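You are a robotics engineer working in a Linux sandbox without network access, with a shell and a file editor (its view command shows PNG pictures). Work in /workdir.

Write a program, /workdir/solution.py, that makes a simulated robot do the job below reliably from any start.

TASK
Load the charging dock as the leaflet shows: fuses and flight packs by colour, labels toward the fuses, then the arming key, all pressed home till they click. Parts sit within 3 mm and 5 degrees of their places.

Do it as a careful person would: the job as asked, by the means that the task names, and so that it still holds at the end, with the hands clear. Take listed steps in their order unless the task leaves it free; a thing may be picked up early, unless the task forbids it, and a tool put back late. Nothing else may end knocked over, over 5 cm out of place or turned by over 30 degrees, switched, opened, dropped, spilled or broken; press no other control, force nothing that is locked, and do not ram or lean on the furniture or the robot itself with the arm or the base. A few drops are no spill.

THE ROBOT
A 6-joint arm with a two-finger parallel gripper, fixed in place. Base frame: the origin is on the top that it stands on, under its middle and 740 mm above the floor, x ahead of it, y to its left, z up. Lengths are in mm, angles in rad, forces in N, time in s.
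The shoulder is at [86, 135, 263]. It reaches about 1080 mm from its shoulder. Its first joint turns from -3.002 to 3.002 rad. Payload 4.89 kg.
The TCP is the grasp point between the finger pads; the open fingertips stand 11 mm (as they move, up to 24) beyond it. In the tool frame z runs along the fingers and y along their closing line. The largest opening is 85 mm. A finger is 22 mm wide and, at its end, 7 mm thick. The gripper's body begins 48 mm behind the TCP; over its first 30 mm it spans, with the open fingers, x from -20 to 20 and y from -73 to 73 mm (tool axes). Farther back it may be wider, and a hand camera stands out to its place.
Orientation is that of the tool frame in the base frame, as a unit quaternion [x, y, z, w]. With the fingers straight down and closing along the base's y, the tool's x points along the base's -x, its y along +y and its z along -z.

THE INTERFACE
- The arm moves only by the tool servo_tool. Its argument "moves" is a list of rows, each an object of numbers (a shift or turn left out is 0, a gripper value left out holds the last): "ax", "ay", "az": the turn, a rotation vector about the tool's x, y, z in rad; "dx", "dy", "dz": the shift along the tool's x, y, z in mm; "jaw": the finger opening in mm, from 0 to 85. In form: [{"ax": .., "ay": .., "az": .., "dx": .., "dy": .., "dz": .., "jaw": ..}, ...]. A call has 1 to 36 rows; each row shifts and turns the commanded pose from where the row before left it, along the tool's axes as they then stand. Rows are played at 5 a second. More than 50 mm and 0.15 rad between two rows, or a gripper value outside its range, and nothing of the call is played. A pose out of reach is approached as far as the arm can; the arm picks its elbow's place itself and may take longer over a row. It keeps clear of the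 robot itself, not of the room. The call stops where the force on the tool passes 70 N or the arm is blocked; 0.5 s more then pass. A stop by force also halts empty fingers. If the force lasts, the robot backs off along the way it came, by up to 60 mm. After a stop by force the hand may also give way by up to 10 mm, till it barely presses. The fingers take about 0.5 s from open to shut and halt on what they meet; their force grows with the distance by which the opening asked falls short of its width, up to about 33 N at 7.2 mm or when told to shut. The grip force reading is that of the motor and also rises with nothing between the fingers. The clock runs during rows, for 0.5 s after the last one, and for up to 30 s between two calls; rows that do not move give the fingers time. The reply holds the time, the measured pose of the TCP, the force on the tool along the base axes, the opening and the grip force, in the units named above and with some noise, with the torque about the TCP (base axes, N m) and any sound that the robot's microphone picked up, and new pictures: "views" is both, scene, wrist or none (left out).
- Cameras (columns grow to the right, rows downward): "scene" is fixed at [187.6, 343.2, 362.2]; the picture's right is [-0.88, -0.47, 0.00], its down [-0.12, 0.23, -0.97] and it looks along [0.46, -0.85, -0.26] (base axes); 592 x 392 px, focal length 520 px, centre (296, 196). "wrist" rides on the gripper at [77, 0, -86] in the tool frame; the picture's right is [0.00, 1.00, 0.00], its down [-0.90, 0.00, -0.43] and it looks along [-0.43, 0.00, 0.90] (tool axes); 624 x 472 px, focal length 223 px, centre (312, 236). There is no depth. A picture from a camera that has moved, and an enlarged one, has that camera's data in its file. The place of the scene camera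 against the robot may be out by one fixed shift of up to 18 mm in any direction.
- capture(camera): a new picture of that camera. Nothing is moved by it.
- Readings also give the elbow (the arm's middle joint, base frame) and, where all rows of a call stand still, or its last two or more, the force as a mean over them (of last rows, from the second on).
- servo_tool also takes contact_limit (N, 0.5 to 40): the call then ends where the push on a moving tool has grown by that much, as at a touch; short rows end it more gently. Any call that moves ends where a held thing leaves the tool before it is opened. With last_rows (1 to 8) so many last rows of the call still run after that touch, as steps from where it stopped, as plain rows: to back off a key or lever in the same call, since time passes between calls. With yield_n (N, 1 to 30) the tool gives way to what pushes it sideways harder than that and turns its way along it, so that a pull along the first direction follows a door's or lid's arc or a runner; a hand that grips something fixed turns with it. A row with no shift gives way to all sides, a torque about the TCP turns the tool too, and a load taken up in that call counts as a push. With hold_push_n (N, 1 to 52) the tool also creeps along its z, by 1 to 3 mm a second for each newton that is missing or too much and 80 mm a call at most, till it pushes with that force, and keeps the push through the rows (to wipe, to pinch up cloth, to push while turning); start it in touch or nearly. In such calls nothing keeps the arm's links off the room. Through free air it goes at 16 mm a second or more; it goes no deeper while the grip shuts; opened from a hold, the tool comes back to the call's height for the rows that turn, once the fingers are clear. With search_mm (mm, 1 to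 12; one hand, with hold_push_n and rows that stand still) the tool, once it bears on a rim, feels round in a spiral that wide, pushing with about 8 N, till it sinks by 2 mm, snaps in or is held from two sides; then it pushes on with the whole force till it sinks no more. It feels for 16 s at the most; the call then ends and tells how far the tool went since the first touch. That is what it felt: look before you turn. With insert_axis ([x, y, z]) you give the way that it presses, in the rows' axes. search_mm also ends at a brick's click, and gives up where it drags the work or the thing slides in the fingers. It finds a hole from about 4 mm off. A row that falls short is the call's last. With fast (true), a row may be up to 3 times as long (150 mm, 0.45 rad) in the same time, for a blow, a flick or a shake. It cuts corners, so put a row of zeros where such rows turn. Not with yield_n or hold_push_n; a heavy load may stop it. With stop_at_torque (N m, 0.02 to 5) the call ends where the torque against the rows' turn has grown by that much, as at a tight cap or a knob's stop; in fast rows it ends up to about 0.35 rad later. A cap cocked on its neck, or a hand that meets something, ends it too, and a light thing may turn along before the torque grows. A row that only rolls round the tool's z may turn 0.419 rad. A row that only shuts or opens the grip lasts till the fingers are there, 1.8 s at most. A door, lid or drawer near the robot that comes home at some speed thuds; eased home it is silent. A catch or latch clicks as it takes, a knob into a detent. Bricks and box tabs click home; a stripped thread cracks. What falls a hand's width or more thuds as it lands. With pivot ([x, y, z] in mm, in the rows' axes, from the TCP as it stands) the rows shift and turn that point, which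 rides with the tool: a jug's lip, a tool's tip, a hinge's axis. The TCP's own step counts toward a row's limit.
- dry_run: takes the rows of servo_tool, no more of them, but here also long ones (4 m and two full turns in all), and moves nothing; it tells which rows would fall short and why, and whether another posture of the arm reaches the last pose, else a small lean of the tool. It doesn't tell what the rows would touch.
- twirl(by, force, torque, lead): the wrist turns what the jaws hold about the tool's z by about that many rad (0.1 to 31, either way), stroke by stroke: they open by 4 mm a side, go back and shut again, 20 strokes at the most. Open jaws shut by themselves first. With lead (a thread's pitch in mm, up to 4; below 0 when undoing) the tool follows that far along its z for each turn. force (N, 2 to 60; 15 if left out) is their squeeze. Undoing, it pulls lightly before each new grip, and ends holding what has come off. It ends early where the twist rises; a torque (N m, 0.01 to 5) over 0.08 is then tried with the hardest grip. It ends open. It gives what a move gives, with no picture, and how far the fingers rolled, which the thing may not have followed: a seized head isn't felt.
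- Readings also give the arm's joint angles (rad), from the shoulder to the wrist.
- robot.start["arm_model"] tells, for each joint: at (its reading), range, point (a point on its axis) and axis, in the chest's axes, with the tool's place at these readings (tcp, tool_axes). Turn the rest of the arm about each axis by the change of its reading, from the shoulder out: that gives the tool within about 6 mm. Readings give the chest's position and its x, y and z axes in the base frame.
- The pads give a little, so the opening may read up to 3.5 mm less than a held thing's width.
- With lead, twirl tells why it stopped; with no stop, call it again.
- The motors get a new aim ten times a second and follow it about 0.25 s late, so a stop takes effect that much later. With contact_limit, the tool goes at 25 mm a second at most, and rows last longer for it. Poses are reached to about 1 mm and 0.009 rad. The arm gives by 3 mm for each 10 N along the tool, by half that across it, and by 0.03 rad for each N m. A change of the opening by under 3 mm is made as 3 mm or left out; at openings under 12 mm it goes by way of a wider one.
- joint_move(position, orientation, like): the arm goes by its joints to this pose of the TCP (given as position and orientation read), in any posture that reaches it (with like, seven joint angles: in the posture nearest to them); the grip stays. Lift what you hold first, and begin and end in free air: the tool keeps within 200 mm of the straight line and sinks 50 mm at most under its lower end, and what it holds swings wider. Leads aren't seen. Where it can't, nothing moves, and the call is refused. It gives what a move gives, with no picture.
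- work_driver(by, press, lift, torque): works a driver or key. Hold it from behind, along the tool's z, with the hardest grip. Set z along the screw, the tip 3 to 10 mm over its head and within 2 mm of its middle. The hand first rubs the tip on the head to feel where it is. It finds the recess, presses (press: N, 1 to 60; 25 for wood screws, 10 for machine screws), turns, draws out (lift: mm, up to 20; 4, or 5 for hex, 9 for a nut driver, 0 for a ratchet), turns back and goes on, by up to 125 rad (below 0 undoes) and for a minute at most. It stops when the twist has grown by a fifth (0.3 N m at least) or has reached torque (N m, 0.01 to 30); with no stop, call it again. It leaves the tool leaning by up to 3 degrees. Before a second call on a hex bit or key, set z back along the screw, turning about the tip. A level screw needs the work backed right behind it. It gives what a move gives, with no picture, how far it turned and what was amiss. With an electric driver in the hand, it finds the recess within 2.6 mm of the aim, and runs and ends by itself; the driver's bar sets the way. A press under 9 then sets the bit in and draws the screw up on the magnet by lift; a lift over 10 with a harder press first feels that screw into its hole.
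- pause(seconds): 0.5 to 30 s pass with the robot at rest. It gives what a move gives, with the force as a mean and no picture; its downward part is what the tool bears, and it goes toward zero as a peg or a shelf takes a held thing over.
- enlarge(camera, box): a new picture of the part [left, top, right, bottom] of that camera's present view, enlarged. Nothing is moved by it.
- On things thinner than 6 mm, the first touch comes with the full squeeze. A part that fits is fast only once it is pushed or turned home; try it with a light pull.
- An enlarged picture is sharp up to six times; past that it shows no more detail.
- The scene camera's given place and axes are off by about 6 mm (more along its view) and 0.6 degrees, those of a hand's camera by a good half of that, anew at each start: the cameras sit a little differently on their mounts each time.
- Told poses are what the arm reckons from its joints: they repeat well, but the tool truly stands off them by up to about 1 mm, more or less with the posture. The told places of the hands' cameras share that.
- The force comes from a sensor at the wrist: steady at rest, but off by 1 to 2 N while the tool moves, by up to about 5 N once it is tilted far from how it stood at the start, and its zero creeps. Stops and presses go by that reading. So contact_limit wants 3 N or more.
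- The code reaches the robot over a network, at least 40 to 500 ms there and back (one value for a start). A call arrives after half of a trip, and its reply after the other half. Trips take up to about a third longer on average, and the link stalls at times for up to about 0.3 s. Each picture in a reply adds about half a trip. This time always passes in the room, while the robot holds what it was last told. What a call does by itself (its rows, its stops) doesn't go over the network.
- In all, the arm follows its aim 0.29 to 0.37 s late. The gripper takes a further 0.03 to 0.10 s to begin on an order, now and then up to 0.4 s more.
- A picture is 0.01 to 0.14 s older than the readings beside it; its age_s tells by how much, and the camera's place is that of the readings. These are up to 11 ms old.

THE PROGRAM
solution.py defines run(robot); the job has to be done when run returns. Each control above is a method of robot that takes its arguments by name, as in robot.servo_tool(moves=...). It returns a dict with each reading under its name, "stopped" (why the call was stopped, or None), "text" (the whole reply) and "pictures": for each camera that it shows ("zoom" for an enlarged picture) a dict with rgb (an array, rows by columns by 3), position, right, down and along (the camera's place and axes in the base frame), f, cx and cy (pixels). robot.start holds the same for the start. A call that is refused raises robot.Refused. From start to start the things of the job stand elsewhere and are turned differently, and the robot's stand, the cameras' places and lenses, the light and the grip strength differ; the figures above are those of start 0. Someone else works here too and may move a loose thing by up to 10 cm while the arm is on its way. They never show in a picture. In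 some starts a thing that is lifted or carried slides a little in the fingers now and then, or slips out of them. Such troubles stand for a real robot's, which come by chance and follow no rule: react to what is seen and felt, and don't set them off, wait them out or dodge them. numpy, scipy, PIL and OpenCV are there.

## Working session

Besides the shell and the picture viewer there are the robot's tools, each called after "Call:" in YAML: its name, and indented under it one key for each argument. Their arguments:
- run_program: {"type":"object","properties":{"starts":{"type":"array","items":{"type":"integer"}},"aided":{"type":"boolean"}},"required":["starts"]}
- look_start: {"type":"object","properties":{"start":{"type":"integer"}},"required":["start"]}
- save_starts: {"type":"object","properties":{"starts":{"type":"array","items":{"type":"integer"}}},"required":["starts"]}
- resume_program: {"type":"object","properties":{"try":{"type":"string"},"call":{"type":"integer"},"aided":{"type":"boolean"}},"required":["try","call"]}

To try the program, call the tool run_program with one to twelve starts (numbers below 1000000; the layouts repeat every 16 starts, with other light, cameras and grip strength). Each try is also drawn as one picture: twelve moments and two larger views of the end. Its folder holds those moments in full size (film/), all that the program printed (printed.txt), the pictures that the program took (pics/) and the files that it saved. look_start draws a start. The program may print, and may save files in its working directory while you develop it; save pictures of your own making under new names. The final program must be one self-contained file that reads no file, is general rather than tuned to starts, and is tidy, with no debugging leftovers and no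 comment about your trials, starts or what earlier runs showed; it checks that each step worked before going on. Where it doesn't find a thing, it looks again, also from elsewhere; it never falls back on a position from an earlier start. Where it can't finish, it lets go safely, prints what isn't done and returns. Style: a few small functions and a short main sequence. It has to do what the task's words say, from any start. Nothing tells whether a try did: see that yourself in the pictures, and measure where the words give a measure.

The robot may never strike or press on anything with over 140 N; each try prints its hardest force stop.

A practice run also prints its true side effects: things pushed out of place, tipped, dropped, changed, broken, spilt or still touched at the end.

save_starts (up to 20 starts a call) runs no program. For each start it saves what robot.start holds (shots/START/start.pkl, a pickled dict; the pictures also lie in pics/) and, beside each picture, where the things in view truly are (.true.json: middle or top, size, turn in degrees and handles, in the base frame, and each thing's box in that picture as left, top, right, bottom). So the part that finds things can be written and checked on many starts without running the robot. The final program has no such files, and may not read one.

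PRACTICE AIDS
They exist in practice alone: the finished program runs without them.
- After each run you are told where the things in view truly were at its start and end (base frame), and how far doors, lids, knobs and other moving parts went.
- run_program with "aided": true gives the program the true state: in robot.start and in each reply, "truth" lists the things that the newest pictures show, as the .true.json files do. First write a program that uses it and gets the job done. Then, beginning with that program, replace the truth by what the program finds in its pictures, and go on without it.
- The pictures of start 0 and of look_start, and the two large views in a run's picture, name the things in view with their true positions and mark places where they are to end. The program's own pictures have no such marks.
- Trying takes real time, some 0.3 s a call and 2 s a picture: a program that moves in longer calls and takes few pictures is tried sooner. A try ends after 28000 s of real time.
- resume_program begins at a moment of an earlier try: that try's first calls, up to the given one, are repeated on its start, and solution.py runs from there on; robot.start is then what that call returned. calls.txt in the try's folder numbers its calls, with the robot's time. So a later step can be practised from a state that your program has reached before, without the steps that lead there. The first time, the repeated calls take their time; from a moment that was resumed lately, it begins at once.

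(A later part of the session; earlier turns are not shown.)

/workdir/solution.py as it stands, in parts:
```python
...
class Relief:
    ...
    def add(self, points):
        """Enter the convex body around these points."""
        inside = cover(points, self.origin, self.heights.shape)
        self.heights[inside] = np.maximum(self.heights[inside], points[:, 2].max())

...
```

```bash
cd /workdir && python3 - <<'E'
import numpy as np
R={
304:"464 -521 22 142|fb 453 -472 46 -38|pb 530 -607 51 142|fr 481 -494 46 -39|pr 502 -584 52 142|fy 425 -449 46 -38|py 389 -495 51 142|fr 538 -539 47 -38|pr 446 -540 52 142|fb 566 -561 47 -38|pb 417 -517 51 142|fy 510 -516 47 -38|py 474 -562 51 142|kg 360 -472 43 142",
305:"557 -359 22 132|fb 554 -309 47 -48|pb 511 -348 51 132|fr 578 -336 47 -48|pr 583 -428 51 132|fy 530 -282 47 -49|py 487 -321 51 132|fr 626 -389 47 132|pr 535 -375 51 133|fb 650 -416 47 -48|pb 607 -455 51 132|fy 602 -362 47 -49|py 559 -401 51 132|kg 462 -293 43 132",
307:"1017 -187 -38 -99|fb 1002 -78 -14 81|pb 1059 -87 -9 -99|fr 985 -184 -14 81|pr 1042 -194 -9 -99|fy 990 -149 -13 -99|py 1031 -265 -9 -100|fr 996 -113 -14 81|pr 1053 -123 -9 -99|fb 979 -220 -14 81|pb 1036 -229 -9 -99|fy 973 -255 -14 81|py 1048 -158 -9 -99|kg 1025 -302 -17 -99",
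309:"729 -69 22 -180|fb 690 -38 46 0|pb 690 -95 51 -180|fr 726 -37 47 -180|pr 798 -95 52 180|fy 761 -37 47 0|py 654 -96 51 -180|fr 798 -37 47 0|pr 726 -95 51 -180|fb 833 -37 46 0|pb 834 -95 51 -179|fy 654 -38 47 -180|py 762 -95 52 180|kg 617 -96 43 0",
310:"780 -175 22 -2|fb 674 -204 47 -2|pb 820 -151 51 -2|fr 781 -207 47 -1|pr 712 -147 51 -2|fy 853 -210 46 -1|py 748 -148 51 -2|fr 709 -205 47 -2|pr 784 -149 52 -2|fb 818 -209 46 -2|pb 676 -146 52 -2|fy 746 -206 46 -2|py 856 -152 51 -2|kg 893 -153 43 178",
311:"1009 -201 -38 -77|fb 986 -246 -14 103|pb 1042 -233 -9 -77|fr 978 -211 -13 103|pr 1018 -128 -9 -78|fy 994 -281 -13 102|py 1027 -163 -9 -77|fr 962 -140 -14 103|pr 1035 -198 -9 -77|fb 954 -105 -13 -77|pb 1011 -93 -9 -77|fy 970 -176 -14 103|py 1051 -269 -9 -77|kg 1059 -305 -17 103",
313:"1000 -130 -38 93|fb 1037 -232 -14 93|pb 979 -236 -9 93|fr 1032 -125 -13 92|pr 974 -128 -9 93|fy 1029 -53 -14 93|py 976 -164 -9 93|fr 1035 -197 -14 -87|pr 977 -199 -9 93|fb 1030 -89 -13 93|pb 972 -92 -9 93|fy 1034 -160 -14 -87|py 971 -56 -9 93|kg 969 -19 -17 -87",
314:"787 -63 22 -1|fb 825 -95 46 -1|pb 683 -34 51 -1|fr 718 -93 47 0|pr 791 -37 51 -1|fy 754 -94 47 -1|py 755 -36 51 -1|fr 790 -95 46 -1|pr 719 -35 52 -2|fb 682 -93 47 -1|pb 827 -37 51 -1|fy 862 -96 47 179|py 862 -38 51 -1|kg 900 -39 43 179",
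316:"298 -591 22 132|fb 392 -647 47 -48|pb 253 -579 52 132|fr 368 -620 47 131|pr 325 -659 51 132|fy 271 -513 46 -48|py 229 -552 51 132|fr 319 -566 46 -48|pr 277 -606 51 131|fb 295 -540 47 -48|pb 349 -686 51 132|fy 343 -593 46 132|py 301 -632 51 132|kg 204 -525 43 -49",
317:"694 -122 22 -174|fb 795 -80 47 6|pb 658 -152 51 -174|fr 688 -91 46 5|pr 694 -148 52 -174|fy 723 -87 46 -174|py 729 -145 51 -174|fr 759 -83 47 6|pr 765 -141 51 -174|fb 652 -95 46 6|pb 801 -137 51 -174|fy 616 -98 46 6|py 622 -156 51 -174|kg 585 -160 43 -174",
318:"986 -175 -38 -88|fb 956 -216 -14 92|pb 1014 -212 -9 -88|fr 952 -107 -13 92|pr 1012 -177 -9 -88|fy 953 -143 -13 92|py 1015 -249 -9 -88|fr 954 -179 -14 92|pr 1010 -105 -9 -88|fb 950 -71 -14 -88|pb 1008 -69 -9 -88|fy 957 -252 -14 92|py 1011 -141 -9 -88|kg 1016 -286 -17 92",
319:"805 -201 22 -176|fb 907 -162 47 4|pb 768 -230 51 -176|fr 871 -165 47 4|pr 876 -222 51 -177|fy 835 -167 46 4|py 840 -225 51 -176|fr 799 -170 47 4|pr 804 -227 51 -177|fb 763 -172 46 3|pb 912 -220 51 -176|fy 727 -175 46 4|py 732 -232 51 -176|kg 695 -235 43 4"}
for s,t in R.items():
    d,*ps=t.split('|'); x,y,z,a=map(float,d.split()); c,n=np.cos(np.radians(a)),np.sin(np.radians(a)); off=[];yaw=[];ok=True;seen=set()
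    for p in ps:
        k,*v=p.split(); px,py,pz,pa=map(float,v); u,w=(px-x)*c+(py-y)*n,-(px-x)*n+(py-y)*c
        i=int(round((u+105.4)/36)); seen.add((k[0],i)); ok&=k[1]=='bryrbyg'[i]
        off.append(np.linalg.norm([u-(111.6 if i==6 else -105.4+36*i),w-(-32 if k[0]=='f' else 26),pz-z-{'f':24.5,'p':29.3,'k':21}[k[0]]]))
        m=360 if k[0]=='p' else 180; yaw.append(abs((pa-a+m/2)%m-m/2))
    print(s,'colours',ok,'seats',len(seen),'max off %.1f mm, %.0f deg'%(max(off),max(yaw)))
E
cat runs/033_*/printed.txt | sed 's/.*: //' | sort | uniq -c; cmp solution.py runs/033_start319/solution.py && echo same file; grep -n -i -E "#.*(start|trial|run |debug)" solution.py
```

```text
304 colours True seats 13 max off 1.3 mm, 1 deg
305 colours True seats 13 max off 1.4 mm, 1 deg
307 colours True seats 13 max off 1.1 mm, 1 deg
309 colours True seats 13 max off 1.5 mm, 1 deg
310 colours True seats 13 max off 1.1 mm, 1 deg
311 colours True seats 13 max off 1.2 mm, 1 deg
313 colours True seats 13 max off 1.8 mm, 1 deg
314 colours True seats 13 max off 1.5 mm, 1 deg
316 colours True seats 13 max off 2.0 mm, 1 deg
317 colours True seats 13 max off 1.2 mm, 1 deg
318 colours True seats 13 max off 1.5 mm, 0 deg
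319 colours True seats 13 max off 1.6 mm, 1 deg
     12 The dock is loaded.
      1 something is in the way.
      1 the fingers did not close on the red fuse as they should.
      5 the part slid in the fingers.
      5 the part slipped from the fingers.
      1 the yellow fuse is not where it was put.
same file
```

View /workdir/runs/033_start314/film.png

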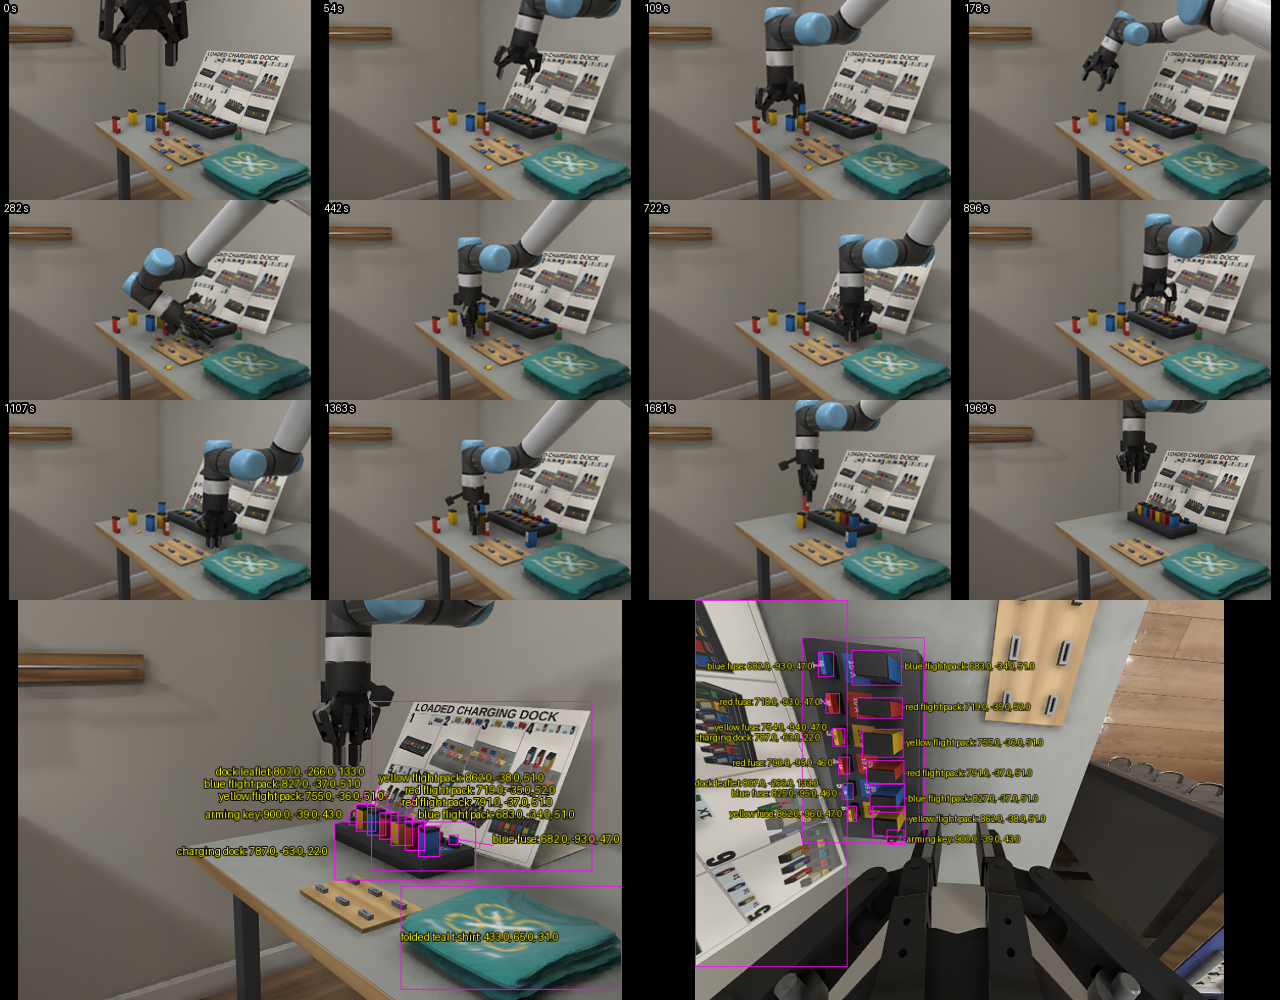

